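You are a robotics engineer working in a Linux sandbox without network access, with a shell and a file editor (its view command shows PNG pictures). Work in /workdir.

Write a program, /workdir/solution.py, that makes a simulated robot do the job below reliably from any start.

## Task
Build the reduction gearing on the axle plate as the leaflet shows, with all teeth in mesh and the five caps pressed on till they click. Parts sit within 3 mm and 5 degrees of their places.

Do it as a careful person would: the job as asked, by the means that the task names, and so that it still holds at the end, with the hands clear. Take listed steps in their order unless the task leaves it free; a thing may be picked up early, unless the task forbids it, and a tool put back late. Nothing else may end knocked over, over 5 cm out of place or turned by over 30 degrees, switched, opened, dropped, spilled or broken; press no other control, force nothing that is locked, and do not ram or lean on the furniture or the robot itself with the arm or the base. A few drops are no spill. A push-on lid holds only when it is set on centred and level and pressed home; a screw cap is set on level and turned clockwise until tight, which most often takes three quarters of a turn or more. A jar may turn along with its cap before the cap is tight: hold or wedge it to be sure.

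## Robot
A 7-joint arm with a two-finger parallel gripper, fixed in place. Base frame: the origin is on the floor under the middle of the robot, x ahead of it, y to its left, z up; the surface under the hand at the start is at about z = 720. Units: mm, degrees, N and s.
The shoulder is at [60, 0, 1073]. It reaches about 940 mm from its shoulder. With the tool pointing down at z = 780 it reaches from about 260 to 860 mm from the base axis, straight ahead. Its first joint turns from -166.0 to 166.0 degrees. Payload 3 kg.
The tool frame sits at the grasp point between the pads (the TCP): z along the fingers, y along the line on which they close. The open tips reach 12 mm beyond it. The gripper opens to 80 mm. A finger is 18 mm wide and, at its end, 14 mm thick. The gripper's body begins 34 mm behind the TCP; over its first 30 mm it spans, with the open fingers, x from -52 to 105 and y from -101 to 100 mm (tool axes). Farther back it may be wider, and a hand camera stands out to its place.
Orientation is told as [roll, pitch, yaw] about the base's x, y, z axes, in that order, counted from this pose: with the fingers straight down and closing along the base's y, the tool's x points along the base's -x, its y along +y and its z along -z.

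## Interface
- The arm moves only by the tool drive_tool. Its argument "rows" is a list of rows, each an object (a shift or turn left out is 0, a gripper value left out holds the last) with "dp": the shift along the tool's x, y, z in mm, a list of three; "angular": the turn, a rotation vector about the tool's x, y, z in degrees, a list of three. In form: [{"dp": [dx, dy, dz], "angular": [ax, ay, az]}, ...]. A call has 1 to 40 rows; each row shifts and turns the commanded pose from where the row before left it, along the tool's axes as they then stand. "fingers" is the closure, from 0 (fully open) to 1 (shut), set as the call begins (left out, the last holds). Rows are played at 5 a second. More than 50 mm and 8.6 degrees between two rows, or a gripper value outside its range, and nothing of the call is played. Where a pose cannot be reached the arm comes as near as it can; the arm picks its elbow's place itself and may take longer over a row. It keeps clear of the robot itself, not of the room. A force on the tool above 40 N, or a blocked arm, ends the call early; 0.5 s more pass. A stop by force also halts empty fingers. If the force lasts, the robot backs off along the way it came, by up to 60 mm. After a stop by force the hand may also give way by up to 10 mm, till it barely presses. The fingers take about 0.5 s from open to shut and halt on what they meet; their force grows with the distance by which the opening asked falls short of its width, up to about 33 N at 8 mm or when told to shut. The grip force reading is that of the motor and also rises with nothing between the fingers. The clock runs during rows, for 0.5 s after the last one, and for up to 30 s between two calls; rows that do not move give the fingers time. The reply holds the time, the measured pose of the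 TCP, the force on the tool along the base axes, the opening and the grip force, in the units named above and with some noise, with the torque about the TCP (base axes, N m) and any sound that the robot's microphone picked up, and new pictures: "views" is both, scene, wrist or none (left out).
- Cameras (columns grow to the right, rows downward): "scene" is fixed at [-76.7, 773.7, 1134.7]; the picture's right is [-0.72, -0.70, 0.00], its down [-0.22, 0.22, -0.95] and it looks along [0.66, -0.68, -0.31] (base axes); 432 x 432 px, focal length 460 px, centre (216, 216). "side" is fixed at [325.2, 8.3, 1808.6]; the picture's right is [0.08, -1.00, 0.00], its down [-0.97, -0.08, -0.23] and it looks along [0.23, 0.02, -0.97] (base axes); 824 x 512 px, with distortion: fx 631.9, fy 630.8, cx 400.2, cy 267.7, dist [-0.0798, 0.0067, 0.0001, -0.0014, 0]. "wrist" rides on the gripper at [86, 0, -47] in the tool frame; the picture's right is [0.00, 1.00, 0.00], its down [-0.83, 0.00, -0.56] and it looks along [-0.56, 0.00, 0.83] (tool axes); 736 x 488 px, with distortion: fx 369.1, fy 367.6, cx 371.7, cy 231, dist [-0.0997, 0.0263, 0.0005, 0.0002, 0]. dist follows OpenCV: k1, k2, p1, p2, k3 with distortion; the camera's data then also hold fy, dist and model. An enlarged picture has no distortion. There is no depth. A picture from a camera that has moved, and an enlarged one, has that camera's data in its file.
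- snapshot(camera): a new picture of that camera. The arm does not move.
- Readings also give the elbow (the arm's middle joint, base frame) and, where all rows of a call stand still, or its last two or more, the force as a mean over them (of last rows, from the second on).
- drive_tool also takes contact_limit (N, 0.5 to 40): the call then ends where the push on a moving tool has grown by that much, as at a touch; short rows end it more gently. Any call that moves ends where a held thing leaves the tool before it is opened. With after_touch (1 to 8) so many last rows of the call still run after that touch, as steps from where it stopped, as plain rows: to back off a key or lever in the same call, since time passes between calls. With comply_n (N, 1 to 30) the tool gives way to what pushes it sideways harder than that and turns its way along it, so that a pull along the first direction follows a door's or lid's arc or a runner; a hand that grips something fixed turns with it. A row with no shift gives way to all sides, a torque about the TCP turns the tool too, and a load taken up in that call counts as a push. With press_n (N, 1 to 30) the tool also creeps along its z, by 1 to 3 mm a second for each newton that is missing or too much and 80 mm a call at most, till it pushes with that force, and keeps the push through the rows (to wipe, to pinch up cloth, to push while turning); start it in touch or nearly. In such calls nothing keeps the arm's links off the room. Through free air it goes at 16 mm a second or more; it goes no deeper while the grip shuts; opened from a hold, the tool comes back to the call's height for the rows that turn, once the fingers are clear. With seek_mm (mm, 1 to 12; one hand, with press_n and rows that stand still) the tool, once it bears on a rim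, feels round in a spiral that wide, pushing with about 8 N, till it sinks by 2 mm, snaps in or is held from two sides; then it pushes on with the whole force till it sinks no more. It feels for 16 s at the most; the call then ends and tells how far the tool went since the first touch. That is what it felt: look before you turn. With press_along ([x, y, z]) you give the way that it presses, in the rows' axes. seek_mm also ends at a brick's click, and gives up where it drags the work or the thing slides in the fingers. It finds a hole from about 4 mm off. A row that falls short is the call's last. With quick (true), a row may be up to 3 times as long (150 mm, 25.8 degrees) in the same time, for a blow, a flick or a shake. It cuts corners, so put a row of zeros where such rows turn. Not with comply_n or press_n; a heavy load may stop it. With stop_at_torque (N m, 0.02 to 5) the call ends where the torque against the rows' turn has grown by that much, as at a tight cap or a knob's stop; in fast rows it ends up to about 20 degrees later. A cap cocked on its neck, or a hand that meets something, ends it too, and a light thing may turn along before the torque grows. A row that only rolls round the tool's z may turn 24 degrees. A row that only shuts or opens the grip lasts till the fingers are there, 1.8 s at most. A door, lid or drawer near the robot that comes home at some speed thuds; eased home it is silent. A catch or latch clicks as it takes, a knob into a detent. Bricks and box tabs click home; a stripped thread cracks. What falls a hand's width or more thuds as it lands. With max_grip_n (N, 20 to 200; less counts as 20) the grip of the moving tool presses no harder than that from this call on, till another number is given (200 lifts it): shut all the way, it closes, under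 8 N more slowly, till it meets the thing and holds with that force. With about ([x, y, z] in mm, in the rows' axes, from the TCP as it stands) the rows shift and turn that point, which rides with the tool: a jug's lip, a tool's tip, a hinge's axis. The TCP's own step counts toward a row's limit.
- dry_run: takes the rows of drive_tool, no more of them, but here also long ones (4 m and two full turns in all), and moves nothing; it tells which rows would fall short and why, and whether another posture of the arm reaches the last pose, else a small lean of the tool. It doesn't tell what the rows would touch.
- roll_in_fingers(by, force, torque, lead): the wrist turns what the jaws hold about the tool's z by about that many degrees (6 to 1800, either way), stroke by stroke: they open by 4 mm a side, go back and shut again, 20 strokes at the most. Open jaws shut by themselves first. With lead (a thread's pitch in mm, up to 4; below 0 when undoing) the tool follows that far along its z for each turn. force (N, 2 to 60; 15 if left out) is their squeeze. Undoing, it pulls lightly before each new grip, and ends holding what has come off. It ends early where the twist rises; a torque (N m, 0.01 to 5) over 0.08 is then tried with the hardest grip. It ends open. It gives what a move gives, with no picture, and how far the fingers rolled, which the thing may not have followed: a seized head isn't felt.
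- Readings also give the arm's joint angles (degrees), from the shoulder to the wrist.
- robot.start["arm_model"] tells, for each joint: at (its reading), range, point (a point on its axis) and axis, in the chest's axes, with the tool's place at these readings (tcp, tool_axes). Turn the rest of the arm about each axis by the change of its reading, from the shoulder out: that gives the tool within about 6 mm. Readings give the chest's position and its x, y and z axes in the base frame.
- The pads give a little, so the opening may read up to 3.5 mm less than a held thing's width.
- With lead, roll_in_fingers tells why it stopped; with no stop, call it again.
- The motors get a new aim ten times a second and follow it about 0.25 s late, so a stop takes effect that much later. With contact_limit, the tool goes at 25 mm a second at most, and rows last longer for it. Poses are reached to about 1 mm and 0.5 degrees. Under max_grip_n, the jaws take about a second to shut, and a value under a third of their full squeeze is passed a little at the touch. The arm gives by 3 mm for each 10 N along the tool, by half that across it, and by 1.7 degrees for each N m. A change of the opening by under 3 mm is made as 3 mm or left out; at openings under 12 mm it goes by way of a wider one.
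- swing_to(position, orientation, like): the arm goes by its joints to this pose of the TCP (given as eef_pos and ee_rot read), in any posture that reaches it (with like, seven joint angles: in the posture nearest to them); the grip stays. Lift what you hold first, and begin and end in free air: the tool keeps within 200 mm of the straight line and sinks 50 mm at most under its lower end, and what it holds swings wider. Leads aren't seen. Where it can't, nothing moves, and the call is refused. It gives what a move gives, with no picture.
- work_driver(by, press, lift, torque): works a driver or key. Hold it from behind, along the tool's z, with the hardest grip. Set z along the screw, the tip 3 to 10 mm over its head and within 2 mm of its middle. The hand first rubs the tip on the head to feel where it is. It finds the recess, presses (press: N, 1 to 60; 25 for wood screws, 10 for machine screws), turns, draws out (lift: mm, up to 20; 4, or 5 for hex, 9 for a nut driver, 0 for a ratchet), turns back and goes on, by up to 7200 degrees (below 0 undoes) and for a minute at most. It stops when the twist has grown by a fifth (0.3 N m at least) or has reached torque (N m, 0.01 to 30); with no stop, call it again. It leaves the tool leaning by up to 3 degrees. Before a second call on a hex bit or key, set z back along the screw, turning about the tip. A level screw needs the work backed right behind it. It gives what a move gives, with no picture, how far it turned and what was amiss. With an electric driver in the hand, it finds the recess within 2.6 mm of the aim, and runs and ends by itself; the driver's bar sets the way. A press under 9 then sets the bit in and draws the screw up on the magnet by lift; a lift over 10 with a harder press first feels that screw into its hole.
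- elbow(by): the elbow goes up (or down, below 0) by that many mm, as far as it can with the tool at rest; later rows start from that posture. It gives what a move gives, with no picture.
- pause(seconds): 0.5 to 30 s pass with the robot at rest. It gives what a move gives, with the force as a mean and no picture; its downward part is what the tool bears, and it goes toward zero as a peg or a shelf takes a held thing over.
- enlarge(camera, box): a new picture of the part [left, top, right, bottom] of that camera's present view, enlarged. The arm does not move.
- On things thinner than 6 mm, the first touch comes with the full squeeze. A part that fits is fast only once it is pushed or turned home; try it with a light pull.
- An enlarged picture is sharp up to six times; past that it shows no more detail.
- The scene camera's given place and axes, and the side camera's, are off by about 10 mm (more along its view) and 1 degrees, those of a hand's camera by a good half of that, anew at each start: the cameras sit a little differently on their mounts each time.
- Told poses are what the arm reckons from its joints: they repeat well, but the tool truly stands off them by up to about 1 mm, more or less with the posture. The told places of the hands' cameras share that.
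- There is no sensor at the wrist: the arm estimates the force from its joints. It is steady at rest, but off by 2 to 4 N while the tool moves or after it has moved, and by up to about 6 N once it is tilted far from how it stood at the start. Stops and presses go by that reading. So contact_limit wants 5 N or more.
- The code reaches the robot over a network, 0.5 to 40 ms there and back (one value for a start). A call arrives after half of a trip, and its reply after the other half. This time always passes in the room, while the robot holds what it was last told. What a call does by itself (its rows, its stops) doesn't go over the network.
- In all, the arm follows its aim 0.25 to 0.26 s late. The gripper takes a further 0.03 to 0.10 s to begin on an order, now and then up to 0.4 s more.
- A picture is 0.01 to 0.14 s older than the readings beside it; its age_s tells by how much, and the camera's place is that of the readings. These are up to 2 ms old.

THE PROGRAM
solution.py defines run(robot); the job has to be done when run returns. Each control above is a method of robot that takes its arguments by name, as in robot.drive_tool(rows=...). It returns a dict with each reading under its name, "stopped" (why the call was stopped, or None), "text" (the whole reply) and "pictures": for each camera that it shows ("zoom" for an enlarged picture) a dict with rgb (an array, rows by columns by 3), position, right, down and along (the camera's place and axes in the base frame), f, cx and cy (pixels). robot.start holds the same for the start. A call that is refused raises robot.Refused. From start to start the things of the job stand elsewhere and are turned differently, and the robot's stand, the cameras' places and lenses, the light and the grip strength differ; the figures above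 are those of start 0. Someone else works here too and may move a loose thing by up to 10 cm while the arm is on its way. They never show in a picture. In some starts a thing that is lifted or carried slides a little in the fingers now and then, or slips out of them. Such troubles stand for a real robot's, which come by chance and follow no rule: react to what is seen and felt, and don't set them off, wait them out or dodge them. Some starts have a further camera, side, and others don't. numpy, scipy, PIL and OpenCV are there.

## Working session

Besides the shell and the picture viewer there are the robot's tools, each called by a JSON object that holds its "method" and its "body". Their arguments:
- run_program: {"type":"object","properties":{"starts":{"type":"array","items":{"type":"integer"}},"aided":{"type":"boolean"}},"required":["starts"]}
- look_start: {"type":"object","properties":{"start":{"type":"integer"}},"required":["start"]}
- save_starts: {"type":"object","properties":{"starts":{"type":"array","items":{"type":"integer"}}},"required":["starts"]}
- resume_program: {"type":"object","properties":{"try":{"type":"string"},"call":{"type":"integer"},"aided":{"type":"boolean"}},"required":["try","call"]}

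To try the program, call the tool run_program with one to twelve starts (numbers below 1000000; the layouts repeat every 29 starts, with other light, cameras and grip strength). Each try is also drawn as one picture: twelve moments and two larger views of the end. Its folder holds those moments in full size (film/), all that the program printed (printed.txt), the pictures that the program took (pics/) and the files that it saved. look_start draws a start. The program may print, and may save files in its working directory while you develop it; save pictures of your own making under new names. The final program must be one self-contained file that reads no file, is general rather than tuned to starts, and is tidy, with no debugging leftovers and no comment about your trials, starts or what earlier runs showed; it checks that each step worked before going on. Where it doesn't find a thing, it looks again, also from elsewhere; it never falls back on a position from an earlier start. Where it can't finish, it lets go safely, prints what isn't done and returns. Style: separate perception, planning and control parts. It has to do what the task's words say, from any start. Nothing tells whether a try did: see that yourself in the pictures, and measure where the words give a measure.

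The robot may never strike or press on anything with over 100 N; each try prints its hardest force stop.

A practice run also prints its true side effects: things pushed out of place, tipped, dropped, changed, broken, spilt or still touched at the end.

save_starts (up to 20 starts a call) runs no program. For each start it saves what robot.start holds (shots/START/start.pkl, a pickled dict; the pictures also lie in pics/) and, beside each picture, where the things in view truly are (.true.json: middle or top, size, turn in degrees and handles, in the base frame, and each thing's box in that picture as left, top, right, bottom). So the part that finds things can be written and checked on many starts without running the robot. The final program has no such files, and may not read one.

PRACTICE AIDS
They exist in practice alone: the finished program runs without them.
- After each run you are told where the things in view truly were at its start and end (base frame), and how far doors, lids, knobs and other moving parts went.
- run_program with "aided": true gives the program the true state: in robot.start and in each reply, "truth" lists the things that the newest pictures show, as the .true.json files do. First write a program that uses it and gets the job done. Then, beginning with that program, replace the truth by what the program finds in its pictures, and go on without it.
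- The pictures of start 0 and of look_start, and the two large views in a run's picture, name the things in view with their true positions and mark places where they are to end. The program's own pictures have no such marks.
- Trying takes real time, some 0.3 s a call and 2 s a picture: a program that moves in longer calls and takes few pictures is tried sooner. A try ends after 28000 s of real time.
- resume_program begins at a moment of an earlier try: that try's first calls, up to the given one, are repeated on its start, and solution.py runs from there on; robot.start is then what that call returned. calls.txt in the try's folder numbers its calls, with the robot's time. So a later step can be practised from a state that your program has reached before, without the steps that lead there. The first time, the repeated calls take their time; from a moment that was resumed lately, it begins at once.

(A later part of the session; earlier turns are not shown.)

```bash
cd /workdir && cat src/e_planning.py
```

```text
from d_finding import *  # BUILD


# ======================================================================================
# Planning
# ======================================================================================

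CLEAR_Z = TABLE_Z + 92.0


def attitude(heading, lean=0.0):
    """The tool pointing down with its camera looking along the heading, then leant towards that heading."""
    return turn(z=heading) @ turn(y=-lean) @ TOOL_DOWN


def raised(pose, height):
    return shift(z=height) @ pose


class Kinematics:
    """The arm's joints, as the robot describes them."""

    STRAIGHTEST_ELBOW = 31.0

    def __init__(self, start):
        model = start["arm_model"]
        chest, tool = shift(*start["chest position"]), shift(*model["tcp"])
        chest[:3, :3], tool[:3, :3] = np.transpose(start["chest axes"]), np.transpose(model["tool_axes"])
        self.at, self.tool = np.array(model["at"]), mean_pose([chest @ tool])
        self.points, self.axes = apply(chest, model["point"]), np.array(model["axis"]) @ chest[:3, :3].T
        self.shoulder = self.points[1]
        self.low, self.high = (np.array(model["range"]) + (8, -8)).T
        self.low[3] = self.STRAIGHTEST_ELBOW

    def forward(self, angles):
        """The tool's pose, and a point on each joint's axis and that axis."""
        motion, points, axes = np.eye(4), [], []
        for point, axis, change in zip(self.points, self.axes, angles - self.at):
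            points.append(apply(motion, point))
            axes.append(motion[:3, :3] @ axis)
            motion = motion @ shift(*point) @ turn(*axis * change) @ shift(*-point)
        return motion @ self.tool, np.array(points), np.array(axes)

    def azimuth(self, point):
        return bearing(point - self.shoulder)

    def may_reach(self, tool):
        """A quick test of the distance from the shoulder to the wrist."""
        x, y, z = apply(inverse(tool), self.shoulder)
        return np.hypot(np.hypot(x, y) - 88, z + 207) < 718.3

    def posture(self, tool):
        """Joint angles, with the elbow up, that give this pose; None if there are none."""
        if not self.may_reach(tool):
            return None
        azimuth = self.azimuth(place_of(tool))
        roll = wrap(azimuth - yaw_of(tool) + 45) - 45
        angles = np.array([azimuth, 30, 0, 110, 0, 40, roll])
        freedom = np.array([1, 1, 0.15, 1, 1, 1, 1])
        for _ in range(60):
            pose, points, axes = self.forward(angles)
            twist = cv2.Rodrigues(tool[:3, :3] @ pose[:3, :3].T)[0].ravel()
            error = np.r_[place_of(tool) - place_of(pose), 200 * twist]
            if np.linalg.norm(error) < 0.5:
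                return angles
            slopes = np.hstack([np.cross(axes, place_of(pose) - points), 200 * axes]).T * freedom
            step = np.degrees(freedom * (slopes.T @ np.linalg.solve(slopes @ slopes.T + 20 * np.eye(6), error)))
            angles = (angles + step / max(1.0, np.abs(step).max() / 15)).clip(self.low, self.high)
        return None


@dataclass(eq=False)
class Grasp:
    """A way to hold a part: its pose in the tool's frame, and whether it can go on its axle so."""
    kind: Kind
    waist: Waist
    grip: np.ndarray
    opening: float
    direct: bool

    @property
    def points(self):
        return apply(self.grip, self.kind.shape.surface)


def way_out(tool):
    """The direction nearest to up in which open fingers slide off what lies between them."""
    direction = UP - tool[:3, 1] * tool[2, 1]
    return direction / np.linalg.norm(direction)


def hand_boxes(openings, margin):
    fingers = [grown(finger_boxes(opening), (margin, margin, min(margin, 1.0))) for opening in openings]
    return np.vstack(fingers + [grown(HAND_BOXES, margin + 1.5)])


def pad_contact(waist, grip):
    """The length over which a waist lies well within the pads."""
    heights = np.arange(waist.low + 0.25, waist.high, 0.5)
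    x, _, z = apply(grip, np.c_[np.tile(waist.centre, (len(heights), 1)), heights]).T
    depth = np.minimum.reduce([PAD_HALF_WIDTH - np.abs(x), PAD_TIP - z, z - PAD_BACK])
    return float((depth / 3).clip(0, 1).sum() / 2)


def meshing_spin(place, teeth, mate, mate_teeth):
    """A spin at which teeth at this place fall into the gaps of the mate, whose pose is given."""
    towards = bearing(place - place_of(mate))
    return towards + 180 - (180 - (towards - yaw_of(mate)) * mate_teeth) / teeth


def best_release(grasp):
    """The lean at which a held part is best let go on the table: its cost, the lean and the tool's height."""
    leans = np.arange(-88, 60, 2.0)
    down = np.c_[np.sin(np.radians(leans)), 0 * leans, np.cos(np.radians(leans))]
    part = (grasp.points @ down.T).max(axis=0)
    hand = (box_corners(hand_boxes([grasp.opening], 1.0)).reshape(-1, 3) @ down.T).max(axis=0)
    drop, rise = (hand - part).clip(0), -down @ grasp.grip[:3, 2]
    tilt = np.degrees(np.arccos((np.abs(rise) if grasp.kind.reversible else rise).clip(-1, 1)))
    shape = grasp.kind.shape
    unsteady = tilt / np.degrees(np.arctan2(shape.prisms[0].radius, shape.surface[:, 2].mean()))
    on_its_side = 40 + np.abs(tilt - 90) / 3
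    cost = np.where(unsteady < 0.93, 14 * unsteady ** 2, on_its_side) + drop * (0.3 + 0.08 * drop) + 0.01 * np.abs(leans)
    best = np.argmin(cost)
    return cost[best], leans[best], max(part[best], hand[best])


class Planner:
    """Chooses poses and ways for the hand that the arm reaches and that keep it clear of things."""

    def __init__(self, kinematics, world, lens):
        self.kinematics, self.world, self.lens = kinematics, world, lens

    def obstacles_near(self, point, without=None):
        points = self.world.obstacles(without)
        distances = np.linalg.norm(points[:, :2] - point[:2], axis=1)
        return np.vstack([points[distances < 65], thinned(points[(distances >= 65) & (distances < 330)], 5.0)])

    def lift_over_floor(self, tool, boxes):
        corners = apply(tool, box_corners(boxes).reshape(-1, 3))
        return float((self.world.floor(corners, 1.0) - corners[:, 2]).max())

    @staticmethod
    def lift_over_points(tool, boxes, points):
        """How far the hand has to be drawn out from this pose to have a free way from there on."""
        sinking = -tool[:3, :3].T @ way_out(tool)
        return float(leaving_distance(boxes, apply(inverse(tool), points), sinking).max(initial=-np.inf))

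    def lift_for_travel(self, tool, held=None):
        """How far this pose lies under the height at which hand and part pass over everything."""
        corners = box_corners(hand_boxes([FULL_OPENING], 0)).reshape(-1, 3)
        corners = apply(tool, corners if held is None else np.vstack([corners, held.points]))
        return float((np.maximum(self.world.floor(corners, 14.0), CLEAR_Z) - corners[:, 2]).max())

    def above(self, tool, held=None):
        return raised(tool, max(0.0, self.lift_for_travel(tool, held)))

    def posture(self, tool, obstacles):
        """The arm's posture at this pose if its wrist and forearm are clear there, else None."""
        angles = self.kinematics.posture(tool)
        if angles is None:
            return None
        joints = self.kinematics.forward(angles)[1]
        for centre in np.linspace(joints[5], joints[3], 9)[:4]:
            gap = np.linalg.norm(obstacles - centre, axis=1).min(initial=np.inf)
            if min(gap, centre[2] - self.world.floor(centre, 50)) < 72:
                return None
        return angles

    def route(self, angles, start, goal, held):
        """Poses from start to goal along the joints' own way, raised where that dips or nears the leaflet."""
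        ends = np.array([angles, self.kinematics.posture(goal)], float)
        count = int(np.abs(ends[1] - ends[0]).max() / 6) + 2
        poses = [start, *(self.kinematics.forward(between)[0] for between in np.linspace(*ends, count)[1:-1]), goal]
        lifts = ndimage.maximum_filter1d([max(0.0, self.lift_for_travel(pose, held)) for pose in poses], 3)
        return [raised(pose, lift) for pose, lift in zip(poses, lifts)] + [goal]

    def survey_poses(self, offset):
        """Poses high over the table from which every place in reach shows at least twice."""
        poses = []
        for ring, (radius, lean) in enumerate(((340, -20), (500, -14), (600, 10))):
            azimuths = np.array([-42, -14, 14, 42]) + offset
            for azimuth in azimuths[::-1] if ring % 2 == 0 else azimuths:
                poses.append(shift(*self.kinematics.shoulder[:2], TABLE_Z + 310) @ turn(z=azimuth)
                             @ shift(radius) @ attitude(-0.4 * azimuth, lean))
        return poses

    def look_pose(self, point, heading, lean, distance=180.0, aside=0.0):
        """The nearest pose at travelling height from which the camera looks at the point like this, or None."""
        for further in range(0, 140, 10):
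            sight = apply(self.lens.mount, (aside, 0, distance + further))
            tool = shift(*point) @ attitude(heading, lean) @ shift(*-sight)
            if self.lift_for_travel(tool) <= 0 and self.kinematics.may_reach(tool):
                return tool
        return None

    def calibration_poses(self, point):
        azimuth, obstacles = self.kinematics.azimuth(point), self.obstacles_near(point)
        stands = ((-90, 0, 200, 0), (0, 0, 200, -110), (0, 0, 200, 110), (0, 18, 230, 0), (0, -15, 320, 0),
                  (90, 0, 200, 0), (180, 0, 200, -90), (180, 0, 200, 90), (180, -30, 200, 0))
        poses = [self.look_pose(point, azimuth + heading, *rest) for heading, *rest in stands]
        return [pose for pose in poses if pose is not None and self.posture(pose, obstacles) is not None]

    def next_look(self, thing, earlier):
        """A pose from which the thing shows free of others, and from another side than in the earlier views."""
        point = thing.middle
        azimuth, obstacles = self.kinematics.azimuth(point), self.obstacles_near(point, thing)
        radius = np.percentile(np.linalg.norm(thing.points - point, axis=1), 95) + 5
        options = []
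        for heading, lean in product(range(-100, 200, 20), (-20, 0, 16, 28)):
            tool = self.look_pose(point, azimuth + heading, lean)
            if tool is not None:
                sight = (tool @ self.lens.mount)[:3, 2]
                crowd = (np.linalg.norm(np.cross(obstacles - point, sight), axis=1) < radius).sum()
                sameness = sum(max(0.0, sight @ view.camera[:3, 2] - 0.72) for view in earlier)
                options.append((np.log1p(crowd) + 25 * sameness + 0.02 * abs(lean) + 0.004 * abs(heading), tool))
        options.sort(key=lambda option: option[0])
        return next((tool for _, tool in options if self.posture(tool, obstacles) is not None), None)

    def spins(self, kind, axle):
        """The spins in the plate's frame with which a part may go on its axle."""
        place = AXLE_TIPS[axle]
        if not kind.teeth:
            return np.arange(0, 360, 10.0)
        if kind is CRANK:
            wheel = self.world.stacks[axle + 1][-1]
            return [wrap(meshing_spin(place, kind.teeth, wheel.pose, wheel.kind.teeth), 360 / kind.teeth)]
        driver = self.world.seat(CRANK, 0) if axle == 1 else self.world.stacks[axle - 1][-1].pose
        return meshing_spin(place, kind.teeth, driver, PINION_TEETH) + np.arange(kind.teeth) * 360 / kind.teeth

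    def mounting(self, grasp, axle):
        """The held part's home in the plate's frame, spun so that the hand has room and a view; or None."""
        tip = apply(self.world.plate, AXLE_TIPS[axle])
        obstacles, openings = self.obstacles_near(tip), (grasp.waist.width, grasp.waist.width + 9)
        beside = obstacles[np.linalg.norm(obstacles[:, :2] - tip[:2], axis=1) > 4]
        options = []
        for spin in self.spins(grasp.kind, axle):
            home = self.world.seat(grasp.kind, axle) @ turn(z=spin)
            tool = self.lowest_on_axle(self.world.plate @ home @ inverse(grasp.grip), axle)
            margin = next((margin for margin in (5, 3, 1.2)
                           if self.lift_over_points(tool, hand_boxes(openings, margin), beside) < 0.8), None)
            if margin is not None:
                sight = place_of(raised(tool, 25) @ self.lens.mount) - tip
                in_sight = np.linalg.norm(np.cross(beside - tip, sight), axis=1) < 7 * np.linalg.norm(sight)
                hidden = (in_sight & (beside[:, 2] > tip[2])).sum()
                askew = abs(wrap(yaw_of(tool) - yaw_of(self.world.plate), 180))
                twisted = abs(wrap(yaw_of(tool) - self.kinematics.azimuth(tip) - 45))
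                options.append((8 / margin + 0.4 * np.log1p(hidden) + askew / 40 + (twisted / 130) ** 6, home, tool))
        options.sort(key=lambda option: option[0])
        return next((home for _, home, tool in options if self.workable(tool, obstacles, grasp)), None)

    def lowest_on_axle(self, tool, axle):
        """The pose, raised if the hand's body would meet the axle's tip."""
        lowest = apply(self.world.plate, AXLE_TIPS[axle])[2] + HAND_BOXES[0, 1, 2] + 3.5
        return raised(tool, max(0.0, lowest - tool[2, 3]))

    def workable(self, tool, obstacles, held):
        return all(self.posture(pose, obstacles) is not None for pose in (tool, self.above(tool, held)))

    @staticmethod
    def hand_attitudes(part, direct):
        """The ways to set the hand about a waist of the part, each with the least that it costs."""
        ways = []
        for waist in part.kind.waists[:1] if direct else part.kind.waists:
            middle = shift(*waist.centre, max(waist.high - 8, (waist.low + waist.high) / 2))
            for direction, pitch in product(waist.directions, [0] if direct else range(-180, 180, 4)):
                tool = part.pose @ middle @ attitude(direction - 90, pitch) @ shift(z=-(PAD_BACK + PAD_TIP) / 2)
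                lean, roll = 180 - tilt_of(tool), np.degrees(np.arcsin(abs(tool[2, 1]) * 0.9999))
                if lean < 56 and roll < 32:
                    ways.append((0.04 * lean + 0.12 * roll, waist, tool))
        return sorted(ways, key=lambda way: way[0])

    def grasps_along(self, part, waist, centred, direct, obstacles):
        """The grasps, with their costs, that this attitude of the hand allows as deep as it can go."""
        out = way_out(centred)
        for offset in [0] if direct else range(-12, 13, 3):
            start = shift(*np.cross(out, centred[:3, 1]) * offset) @ centred
            if not self.kinematics.may_reach(raised(start, 10)):
                continue
            closed = hand_boxes([waist.width + 2.5], 0.6)
            own = self.lift_over_points(start, closed, part.points) if part.kind.teeth else 0.0
            for gap, margin, tightness in ((9, 4, 0), (6, 2.5, 1), (3.5, 1.2, 3)):
                openings = (waist.width, waist.width + 2 * gap)
                floor = self.lift_over_floor(start, hand_boxes(openings, 1.0)) / out[2]
                lift = max(0.0, own, floor, self.lift_over_points(start, hand_boxes(openings, margin), obstacles))
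                grasp = Grasp(part.kind, waist, inverse(shift(*out * lift) @ start) @ part.pose, openings[1], direct)
                contact = pad_contact(waist, grasp.grip)
                if contact > (4.5 if direct else 2.5):
                    yield tightness + 40 / contact + 0.03 * abs(offset), grasp
                if lift <= max(0.0, own, floor):
                    break

    def grasp(self, part, axle, failed=()):
        """The best grasp that mounts the part or, failing that, lets it be set down in a better way; or None.

        Attitudes of the hand near the failed ones count as worse.
        """
        obstacles = self.obstacles_near(part.middle, part)
        azimuth = self.kinematics.azimuth(part.middle)
        for direct in (True, False):
            best, least = None, np.inf
            for base, waist, centred in self.hand_attitudes(part, direct):
                if base + 3 > least:
                    break
                base += 0.3 * (wrap(yaw_of(centred) - azimuth - 20) / 100) ** 2
                base += 3 * sum(np.trace(centred[:3, :3].T @ other[:3, :3]) > 2.8 for other in failed)
                if base + 3 > least:
                    continue
                for cost, grasp in self.grasps_along(part, waist, centred, direct, obstacles):
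                    cost += base + (0 if direct else best_release(grasp)[0])
                    if (cost < least and self.workable(part.pose @ inverse(grasp.grip), obstacles, grasp)
                            and not (direct and part.kind is CRANK and self.mounting(grasp, axle) is None)):
                        best, least = grasp, cost
            if best is not None:
                print("  grasp", direct, round(least, 1), best.opening, best.grip[:3, 3].round(1), round(180 - tilt_of(best.grip)), round(pad_contact(best.waist, best.grip), 1))  # DEBUG
                return best
        return None

    def setting_down(self, grasp, origin):
        """The tool's pose at which to let the held part go on a free spot of the table, or None."""
        _, lean, height = best_release(grasp)
        taken = KDTree(self.world.obstacles()[:, :2])
        spots = [self.kinematics.shoulder * (1, 1, 0) + apply(turn(z=azimuth), (radius, 0, TABLE_Z))
                 for radius, azimuth in product(range(380, 700, 25), range(-30, 48, 3))]
        spots = [spot for spot in spots if self.world.floor(spot, 45) == TABLE_Z]
        spots.sort(key=lambda spot: flat_distance(spot, origin) / 10 + abs(flat_distance(spot, self.kinematics.shoulder) - 540) / 8
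                   - min(taken.query(spot[:2])[0], 110))
        boxes = hand_boxes([grasp.opening], 8)
        for spot in spots[:40]:
            obstacles = self.obstacles_near(spot)
            for heading in (0, 30, -30, 60, -60, 90, -90, 120, 150, 180):
                tool = shift(*spot + UP * height) @ attitude(self.kinematics.azimuth(spot) + heading, lean)
                if self.lift_over_points(tool, boxes, obstacles) < 0 and self.workable(tool, obstacles, grasp):
                    return tool
        return None
```

```bash
cd /workdir && cat src/f_control.py; cat build.py dev/debug.py
```

```text
from e_planning import *  # BUILD


# ======================================================================================
# Control
# ======================================================================================


class Setback(Exception):
    """A step didn't go as planned; it may be tried again after a new look."""


class Arm:
    """Moves the hand, keeps track of the commanded pose and of what is held, and takes pictures."""

    TOUCH_N = 6.0

    def __init__(self, robot):
        self.robot, self.held, self.sounds = robot, None, []
        self.note(robot.start)
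        self.aim = self.tool.copy()
        self.whole_picture = robot.snapshot(camera="wrist")["pictures"]["wrist"]
        self.lens = Lens(self.whole_picture, self.tool)

    def note(self, reply):
        self.tool = shift(*reply["eef_pos"])
        self.tool[:3, :3] = Rotation.from_euler("xyz", reply["ee_rot"], degrees=True).as_matrix() @ TOOL_DOWN[:3, :3]
        self.force, self.opening = np.array(reply["wrist_force"]), reply["grip_width"]
        self.angles = np.array(reply["joint angles"])
        if "heard" in reply:
            self.sounds.append(str(reply["heard"]))
        if self.held is not None and self.opening < self.held.waist.width - 4.5:
            name, self.held = self.held.kind.name, None
            raise Setback(f"the {name} is no longer between the fingers")

    def follow(self, poses, step=40.0, rest=0, **options):
        """Goes through the poses in straight lines and rests for some rows; tells whether it got there unstopped."""
        path = [self.aim]
        for goal in poses:
            start = path[-1]
            twist = Rotation.from_matrix(start[:3, :3].T @ goal[:3, :3]).as_rotvec(degrees=True)
            way = place_of(goal) - place_of(start)
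            count = int(np.ceil(max(np.linalg.norm(way) / step, np.linalg.norm(twist) / min(8.0, step)) - 1e-6))
            path += [shift(*way * k / count) @ start @ turn(*twist * k / count) for k in range(1, count + 1)]
        path += [path[-1]] * max(rest, len(path) == 1)
        for first in range(0, len(path) - 1, 40):
            stretch = path[first:first + 41]
            steps = [inverse(a) @ b for a, b in zip(stretch, stretch[1:])]
            reply = self.robot.drive_tool(rows=[
                {"dp": place_of(row).tolist(), "angular": Rotation.from_matrix(row[:3, :3]).as_rotvec(degrees=True).tolist()}
                for row in steps], **options)
            self.aim = self.reached(stretch, np.array(reply["eef_pos"])) if reply["stopped"] else stretch[-1]
            self.note(reply)
            if reply["stopped"]:
                return False
        return True

    @staticmethod
    def reached(path, place):
        """The pose on the path up to which the tool got."""
        fine = np.vstack([np.linspace(a, b, 40) for a, b in zip(path, path[1:])])
        return mean_pose([fine[np.argmin(np.linalg.norm(fine[:, :3, 3] - place, axis=1))]])

    def move(self, *poses, step=40.0, rest=0):
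        if not self.follow(poses, step, rest):
            raise Setback("the hand was stopped on its way")

    def feel_towards(self, pose, step=2.0):
        """Goes slowly towards the pose till something is touched; tells whether it got there."""
        for _ in range(3):
            before = place_of(self.tool)
            if self.follow([pose], step, rest=1, contact_limit=self.TOUCH_N):
                return True
            if np.linalg.norm(place_of(self.tool) - before) < 0.6:
                break
        return False

    def swing(self, pose, angles):
        """Takes this pose in this posture, which also sets the commanded pose anew."""
        orientation = Rotation.from_matrix((pose @ TOOL_DOWN)[:3, :3]).as_euler("xyz", degrees=True)
        try:
            reply = self.robot.swing_to(position=place_of(pose).tolist(), orientation=orientation.tolist(), like=angles.tolist())
        except self.robot.Refused as refusal:
            self.aim = self.tool.copy()
            raise Setback(f"the arm can't take a pose: {refusal}") from refusal
        self.aim = pose
        self.note(reply)
        if reply["stopped"]:
            self.aim = self.tool.copy()
            raise Setback("the arm was stopped in a swing")

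    def open_to(self, opening):
        self.held = None
        self.follow([], rest=2, fingers=float(np.clip(1 - opening / FULL_OPENING, 0, 1)))

    def shut(self):
        self.follow([], rest=3, fingers=1.0)

    def wait(self, seconds):
        self.note(self.robot.pause(seconds=seconds))

    def view_of(self, picture, enlarged):
        return View(picture, self.lens.tool_pose(picture, self.tool), self.opening, self.lens, enlarged)

    def snapshot(self):
        return self.view_of(self.robot.snapshot(camera="wrist")["pictures"]["wrist"], False)

    def zoom(self, point, height):
        """An enlarged picture that is so many mm high at this point."""
        whole = View(self.whole_picture, self.tool, self.opening, self.lens)
        size = np.minimum(whole.size, whole.size * max(height * whole.scale_at(point) / whole.size[1], 1 / 6))
        corner = (whole.project(point) - size / 2).clip(0, whole.size - size)
        reply = self.robot.enlarge(camera="wrist", box=[int(round(edge)) for edge in (*corner, *corner + size)])
        return self.view_of(reply["pictures"]["zoom"], True)
import sys,glob
final='final' in sys.argv
out=''
for f in sorted(glob.glob('/workdir/src/?_*.py')):
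    for l in open(f):
        if l.rstrip().endswith('# BUILD') or (final and l.rstrip().endswith('# DEBUG')): continue
        out+=l
if not final:
    out+=open('/workdir/dev/debug.py').read()
    for extra in sys.argv[1:]: out+=open(extra).read()
open('/workdir/solution.py','w').write(out); compile(out,'solution.py','exec'); print(len(out.split('\n')),'lines')


import pickle, sys, time, traceback
np.set_printoptions(suppress=True, linewidth=200, legacy='1.25')
_log = []; _B = []
_view_of, _note = Arm.view_of, Arm.note
def _vo(self, picture, enlarged):
    v = _view_of(self, picture, enlarged); w = _B[0].world
    pic = dict(picture); pic['rgb'] = cv2.imencode('.png', v.rgb)[1]
    _log.append(dict(tag=sys._getframe(2).f_code.co_name, pic=pic, tool=v.tool, w=v.opening, enlarged=enlarged, mount=self.lens.mount, white=self.lens.white,
        held=self.held and (self.held.kind.name, self.held.grip), plate=w.plate, board=w.board, leaflet=w.leaflet, loose=[(p.kind.name, p.pose) for p in w.loose],
        stacks=[[(p.kind.name, p.pose) for p in s] for s in w.stacks], blobs=[(b.tint, b.points) for b in w.blobs]))
    if enlarged and _log[-1]['tag'] != 'calibrate': print('#%d' % (len(_log) - 1), end=' ')
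    return v
def _n(self, reply):
    s = reply.get('stopped')
    if s and 'as much as was asked' not in s: print('  STOP', s[:110], reply['eef_pos'], reply['wrist_force'])
    if 'heard' in reply and 'snap' not in str(reply['heard']): print('  HEARD', reply['heard'], reply['eef_pos'], reply['time_s'])
    return _note(self, reply)
Arm.view_of, Arm.note = _vo, _n
def _main(b): b.build()
def run(robot):
    t0 = time.time(); _B.append(Builder(robot))
    try: _main(_B[0])
    except Exception: traceback.print_exc(file=sys.stdout)
    finally:
        st = {k: v for k, v in robot.start.items() if k != 'pictures'}
        pickle.dump(dict(views=_log, start=st), open('log.pkl', 'wb'))
        sys.stdout.flush()
    print('END left', len(_B[0].steps), 'views', len(_log), 'real %.0f cpu %.0f' % (time.time() - t0, time.process_time()))
_print = print; _out = open('out.txt', 'w')
def print(*a, **k):
    _print(*a, **k, file=_out, flush=True)
    if a and str(a[0]).startswith(('The ', 'Not done', 'END', 'While')): _print(*a, **k)
```

```bash
cd /workdir && cat src/g_job.py
```

```text
from f_control import *  # BUILD


# ======================================================================================
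# The job
# ======================================================================================


class Scout:
    """Takes the camera round and keeps the model of the world up to date."""

    def __init__(self, arm, planner, world):
        self.arm, self.planner, self.world = arm, planner, world
        self.surveys = 0

    def travel(self, goal):
        """Takes the hand over everything to a pose at travelling height."""
        arm, angles = self.arm, self.planner.kinematics.posture(goal)
        if angles is None:
            raise Setback("a pose is out of reach")
        arm.move(self.planner.above(arm.aim, arm.held), step=25)
        arm.move(*self.planner.route(arm.angles, arm.aim, goal, arm.held))
        arm.swing(goal, angles)

    def look_round(self):
        offset = (0, 7, -7)[self.surveys % 3]
        self.surveys += 1
        views = []
        for pose in self.planner.survey_poses(offset):
            self.travel(pose)
            views.append(self.arm.snapshot())
        return views

    def map_table(self, views):
        world = self.world
        leaflet, plate, board = find_leaflet(views), find_plate(views), find_board(views)
        if leaflet is not None:
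            world.leaflet = leaflet
        if board is not None:
            world.board = board
        if plate is not None and (world.plate is None or np.abs(apply(plate, AXLE_TIPS) - apply(world.plate, AXLE_TIPS)).max() > 8):
            if any(world.stacks) and abs(wrap(yaw_of(plate) - yaw_of(world.plate))) > 90:
                plate = plate @ turn(z=180)
            world.plate = plate
        if world.plate is None:
            raise Setback("the axle plate isn't seen")
        world.blobs = find_blobs(views, world)

    def calibrate(self):
        """Learns where the camera truly sits from the first gear that allows it."""
        gears = [blob for blob in self.world.blobs if blob.tint != "black" and len(blob.points) > 150]
        gears.sort(key=lambda blob: abs(np.hypot(*blob.middle[:2]) - 520) + 300 * (blob.tint == "yellow"))
        for blob in gears[:4]:
            views, point = [], np.r_[blob.middle[:2], TABLE_Z + 7]
            for pose in self.planner.calibration_poses(point):
                self.travel(pose)
                views.append(self.arm.zoom(point, 115))
            if calibrate(views, Blob(blob.tint, point[None]), self.world):
                return
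        raise Setback("no gear shows well enough to calibrate the camera on")

    def survey(self, wanted):
        """Looks over the whole table, then closely at the plate and at lumps till the wanted kinds are found."""
        arm, world = self.arm, self.world
        arm.move(self.planner.above(arm.aim), step=25)
        arm.open_to(FULL_OPENING)
        views = self.look_round()
        if not arm.lens.calibrated:
            arm.lens.learn_white(views[4:])
            self.map_table(views)
            self.calibrate()
            world.plate = None
        self.map_table(views)
        self.inspect_plate()
        world.blobs = find_blobs(views, world)
        world.loose = [part for part in world.loose if self.absorb_blobs(part)]
        for blob in sorted(world.blobs, key=lambda blob: -len(blob.points)):
            missing = [kind for kind in KINDS if wanted.count(kind) > sum(part.kind is kind for part in world.loose)]
            kinds = [kind for kind in missing if kind.tint == blob.tint and (len(blob.points) > 150 or not kind.teeth)]
            if blob in world.blobs and kinds:
                self.inspect(blob, kinds)
        world.blobs = []

    def absorb_blobs(self, part):
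        """Drops the lumps that this part accounts for; tells whether there were any."""
        surface = KDTree(part.points)
        own = [blob for blob in self.world.blobs if np.median(surface.query(blob.points)[0]) < 4 + 4 * bool(part.kind.teeth)]
        self.world.blobs = [blob for blob in self.world.blobs if blob not in own]
        return any(blob.tint == part.kind.tint for blob in own)

    def look_at(self, thing, earlier, height):
        pose = self.planner.next_look(thing, earlier)
        if pose is None:
            return []
        self.travel(pose)
        return [self.arm.zoom(thing.middle, height)]

    def inspect(self, blob, kinds):
        """Looks at a lump from several sides, and puts the part that it is into the world."""
        world, views, part, score = self.world, [], None, 0.0
        height = 100 if any(kind.teeth for kind in kinds) else 75
        for enough in (np.inf, 1.35, FAIR_FIT):
            views += self.look_at(blob, views, height)
            if len(views) > 1:
                part, score = identify(views, blob, kinds, world)
            if score > enough:
                break
        print("inspect", blob.tint, len(blob.points), blob.middle.round(), len(views), part and (part.kind.name, part.middle.round(1), round(part.pose[2, 3], 1), round(tilt_of(part.pose))), round(score, 2))  # DEBUG
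        world.blobs = [other for other in world.blobs if other is not blob]
        if score > FAIR_FIT and all(np.linalg.norm(part.middle - other.middle) > 6 for other in world.loose + world.mounted()):
            part.pose = resting(part, world)
            world.loose.append(part)
            self.absorb_blobs(part)

    def inspect_plate(self):
        world, views = self.world, []
        axles = Blob("steel", apply(world.plate, AXLES.surface))
        for _ in range(3):
            views += self.look_at(axles, views, 170)
        pose, support = track_plate(views, world, 2, 8.0)
        print("plate", pose[:3, 3].round(1), round(yaw_of(pose), 2), round(support, 2))  # DEBUG
        if support < 0.3:
            raise Setback("the axle plate doesn't show clearly")
        world.plate = pose


class Builder:
    """Does the leaflet's steps one by one, and checks each."""

    ATTEMPTS = 9

    def __init__(self, robot):
        self.arm, self.world = Arm(robot), World()
        self.planner = Planner(Kinematics(robot.start), self.world, self.arm.lens)
        self.scout = Scout(self.arm, self.planner, self.world)
        self.steps = list(STEPS)
        self.failed_grasps = []
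        self.stale = True

    def build(self):
        while self.steps and self.do_step(*self.steps[0]):
            self.steps.pop(0)
        self.withdraw()
        for kind, axle in self.steps:
            print(f"Not done: the {kind.name} on axle {axle + 1}.")

    def do_step(self, kind, axle):
        self.failed_grasps = []
        for _ in range(self.ATTEMPTS):
            print("STEP", kind.name, axle)  # DEBUG
            try:
                if self.arm.held is not None:
                    self.set_down()
                if self.attempt(kind, axle):
                    return True
            except Setback as setback:
                print(f"The {kind.name} for axle {axle + 1}: {setback}; looking again.")
                self.stale = True
        return False

    def attempt(self, kind, axle):
        """Mounts a part of this kind, or brings one into a better place; tells whether it is mounted."""
        world = self.world
        if self.stale or not any(part.kind is kind for part in world.loose):
            self.scout.survey([step[0] for step in self.steps])
            self.stale = False
        seat = world.plate @ world.seat(kind, axle)
        parts = sorted((part for part in world.loose if part.kind is kind),
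                       key=lambda part: np.linalg.norm(place_of(part.pose) - place_of(seat)))
        if not parts:
            raise Setback("none is seen")
        if flat_distance(place_of(parts[0].pose), place_of(seat)) < 2 and abs(parts[0].pose[2, 3] - seat[2, 3]) < 2.5:
            world.loose.remove(parts[0])
            self.complete(kind, axle, inverse(world.plate) @ parts[0].pose)
            return True
        for part in sorted(parts, key=lambda part: np.hypot(*part.middle[:2])):
            grasp = self.planner.grasp(part, axle, self.failed_grasps)
            if grasp is not None:
                self.pick(part, grasp)
                if grasp.direct:
                    self.mount(axle)
                return grasp.direct
        raise Setback("the hand can't get at it")

    def pick(self, part, grasp):
        arm, world = self.arm, self.world
        tool = part.pose @ inverse(grasp.grip)
        out = way_out(tool) * 34
        self.scout.travel(self.planner.above(shift(*out) @ tool))
        arm.open_to(grasp.opening)
        self.failed_grasps.append(tool)
        try:
            if not arm.feel_towards(shift(*out) @ tool, step=5):
                raise Setback("something is in the way above it")
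            seen, score = track_loose(arm.zoom(part.middle, 2 * part.kind.shape.radius + 30), part, world)
        finally:
            world.loose.remove(part)
        print("  pregrasp", (seen.middle - part.middle).round(2), round(wrap(yaw_of(seen.pose) - yaw_of(part.pose)), 1), round(score, 2))  # DEBUG
        if score < 0.8:
            self.failed_grasps.pop()
            raise Setback("it is no longer where it was")
        tool = seen.pose @ inverse(grasp.grip)
        arm.move(shift(*out * 0.8) @ tool)
        arm.feel_towards(tool, step=4)
        if np.linalg.norm(place_of(arm.tool) - place_of(tool)) > 2.5:
            raise Setback("the fingers don't get round it")
        grip = inverse(arm.tool) @ seen.pose
        arm.shut()
        print("  grip", arm.opening, (place_of(grip) - place_of(grasp.grip)).round(2))  # DEBUG
        if not -3.5 < arm.opening - grasp.waist.width < 1.5:
            arm.open_to(grasp.opening)
            raise Setback("the fingers didn't close on it")
        self.failed_grasps.pop()
        arm.held = replace(grasp, grip=shift(*(place_of(grip) - place_of(grasp.grip)) * (1, 0, 1)) @ grasp.grip)
        arm.move(shift(*out) @ arm.aim, step=10)

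    def set_down(self):
        """Puts the held part on a free spot of the table and looks how it stands there."""
        arm, grasp = self.arm, self.arm.held
        tool = self.planner.setting_down(grasp, place_of(arm.tool))
        if tool is None:
            raise Setback("there is no free spot to set it down")
        print("  set down", place_of(tool).round(), np.round(best_release(grasp), 1), round(tilt_of(tool @ grasp.grip)), (apply(tool, grasp.points)[:, 2].min() - 720).round(1))  # DEBUG
        self.scout.travel(self.planner.above(tool, grasp))
        arm.feel_towards(tool, step=4)
        print("   at", (place_of(arm.tool) - place_of(tool)).round(1))  # DEBUG
        blob = Blob(grasp.kind.tint, apply(arm.tool, grasp.points))
        arm.open_to(grasp.waist.width + 6)
        arm.open_to(min(grasp.waist.width + 24, FULL_OPENING))
        arm.move(self.planner.above(arm.aim), step=15)
        arm.open_to(FULL_OPENING)
        self.scout.inspect(blob, [grasp.kind])

    def check_grip(self):
        """Measures how the held part sits in the fingers now."""
        arm, held = self.arm, self.arm.held
        view = arm.zoom(apply(arm.tool @ held.grip, held.kind.shape.middle), 2 * held.kind.shape.radius + 20)
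        grip, support = track_held(view, held.kind, held.grip, self.world)
        print("  held", (place_of(grip) - place_of(held.grip)).round(2), Rotation.from_matrix(grip[:3, :3] @ held.grip[:3, :3].T).as_rotvec(degrees=True).round(1), round(support, 2), arm.opening)  # DEBUG
        if support > 0.3:
            held.grip = grip

    def check_plate(self, axle):
        """Measures where the plate is from the hand's present place over this axle; gives the view."""
        arm, world = self.arm, self.world
        view = arm.zoom(apply(world.plate, AXLE_TIPS[axle] - UP * 18), 115)
        screens = [] if arm.held is None else [(arm.held.kind.shape, arm.tool @ arm.held.grip)]
        pose, support = track_plate([view], world, axle, 2.0, screens)
        print("  plate", (apply(pose, AXLE_TIPS[axle]) - apply(world.plate, AXLE_TIPS[axle])).round(2), round(pose[2, 3], 1), round(yaw_of(pose), 2), round(support, 2))  # DEBUG
        if support < 0.3:
            raise Setback("the plate is no longer where it was")
        world.plate = pose
        return view

    def mount(self, axle):
        arm, world, grasp = self.arm, self.world, self.arm.held
        home = self.planner.mounting(grasp, axle)
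        if home is None:
            raise Setback("the hand has no room at the axle")
        self.thread(axle, home)
        if grasp.kind is CRANK:
            self.point_crank(axle)
        released = inverse(world.plate) @ arm.tool @ grasp.grip
        arm.open_to(grasp.waist.width + 9)
        arm.move(raised(arm.aim, world.plate[2, 3] + AXLE_TIPS[axle, 2] + 32 - arm.aim[2, 3]), step=15)
        arm.open_to(50)
        home = world.seat(grasp.kind, axle) @ turn(z=yaw_of(released))
        pose, support = track_seated(self.check_plate(axle), grasp.kind, home, world)
        print("  seated", (place_of(pose) - place_of(home)).round(2), round(wrap(yaw_of(pose) - yaw_of(home)), 1), round(support, 2))  # DEBUG
        if support < 0.3 or abs(pose[2, 3] - home[2, 3]) > 2.8:
            raise Setback("it doesn't show on its seat")
        self.complete(grasp.kind, axle, pose)

    def complete(self, kind, axle, pose):
        """Presses a cap home, and enters the part as mounted."""
        if kind is CAP:
            self.press_cap(axle)
        self.world.stacks[axle].append(Part(kind, self.world.seat(kind, axle) @ turn(z=yaw_of(pose))))

    def thread(self, axle, home):
        """Brings the held part down its axle to its home, aiming anew where it catches on the tip or on teeth."""
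        arm, world, held = self.arm, self.world, self.arm.held
        tip = AXLE_TIPS[axle, 2] - home[2, 3]

        def tool_at(height):
            return world.plate @ shift(*aside, height) @ home @ turn(z=spin) @ inverse(held.grip)

        asides = iter([(0, 0), *circle(1.2, 5)])
        spins = iter(np.array([1, -1, 2, -2, 3, -3, 4, 0]) * 45 / max(held.kind.teeth, 1))
        aside, spin, height = (0, 0), 0.0, np.inf
        self.scout.travel(self.planner.above(tool_at(tip + 12), held))
        while aside is not None and spin is not None:
            if height > tip - 3:
                arm.feel_towards(tool_at(tip + 14), step=5)
                self.check_grip()
                self.check_plate(axle)
                arm.move(tool_at(tip + 7), step=10)
            else:
                arm.move(raised(arm.aim, 2.0), tool_at(height + 2.0), step=2)
            goal = tool_at(-1.0)
            lowest = self.planner.lowest_on_axle(goal, axle)
            arm.feel_towards(lowest, step=2.5)
            print("  down", (place_of(arm.tool) - place_of(lowest)).round(1), arm.force, arm.opening)  # DEBUG
            if arm.tool[2, 3] - lowest[2, 3] < 3.2:
                return
            self.check_grip()
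            height = (inverse(world.plate) @ arm.tool @ held.grip)[2, 3] - home[2, 3]
            print("  height", round(height, 1), "tip", tip)  # DEBUG
            if height < 2.5:
                return
            if height > tip - 3 or not held.kind.teeth:
                aside, height = next(asides, None), np.inf
            else:
                spin = next(spins, None)
        raise Setback("it doesn't go down its axle")

    def point_crank(self, axle):
        """Turns the crank, and the gears with it, till it points away from them as in the leaflet."""
        arm = self.arm
        hub = apply(self.world.plate, AXLE_TIPS[axle])
        angle = wrap(yaw_of(self.world.plate) - yaw_of(arm.tool @ arm.held.grip))
        arm.move(raised(arm.aim, 1.2), shift(*hub) @ turn(z=angle) @ shift(*-hub) @ raised(arm.aim, 1.2), step=2)

    def press_cap(self, axle):
        """Presses on the cap with shut fingers till it clicks."""
        arm, world = self.arm, self.world
        fingertips = Grasp(CAP, Waist(0, 0, 0), shift(z=PAD_TIP + CAP.height) @ TOOL_DOWN, 0, True)
        tip = apply(world.plate, AXLE_TIPS[axle])
        if flat_distance(place_of(arm.tool), tip) > 5:
            home = self.planner.mounting(fingertips, axle)
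            if home is None:
                raise Setback("the hand has no room to press it")
            self.scout.travel(self.planner.above(world.plate @ home @ inverse(fingertips.grip)))
        arm.shut()
        pressed = shift(*tip + UP * (CAP.height - CAP_DEPTH + PAD_TIP)) @ attitude(yaw_of(arm.aim))
        arm.feel_towards(raised(pressed, 6), step=4)
        arm.feel_towards(raised(pressed, -1))
        touch, idle = arm.tool[2, 3], arm.force.copy()
        capped = sum(part.kind is CAP for part in world.mounted())
        while self.clicks() <= capped and arm.force[2] - idle[2] < 32 and touch - arm.aim[2, 3] < 20:
            arm.follow([shift(*(arm.force - idle)[:2] * 0.1, -1.2) @ arm.aim], rest=1)
        print("  press", round(touch - pressed[2, 3], 1), round(arm.tool[2, 3] - pressed[2, 3], 1), arm.force, arm.sounds)  # DEBUG
        arm.move(raised(pressed, 0), raised(pressed, 15), step=6)
        if self.clicks() <= capped:
            raise Setback("it didn't click")

    def clicks(self):
        return sum("snap" in sound or "click" in sound for sound in self.arm.sounds)

    def withdraw(self):
        """Lets go safely and takes the hand clear."""
        arm = self.arm
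        try:
            if arm.held is not None:
                self.set_down()
            arm.move(raised(self.planner.above(arm.aim), 60), step=25)
            arm.open_to(FULL_OPENING)
        except Setback as setback:
            print(f"While withdrawing: {setback}.")


def run(robot):
    Builder(robot).build()
```

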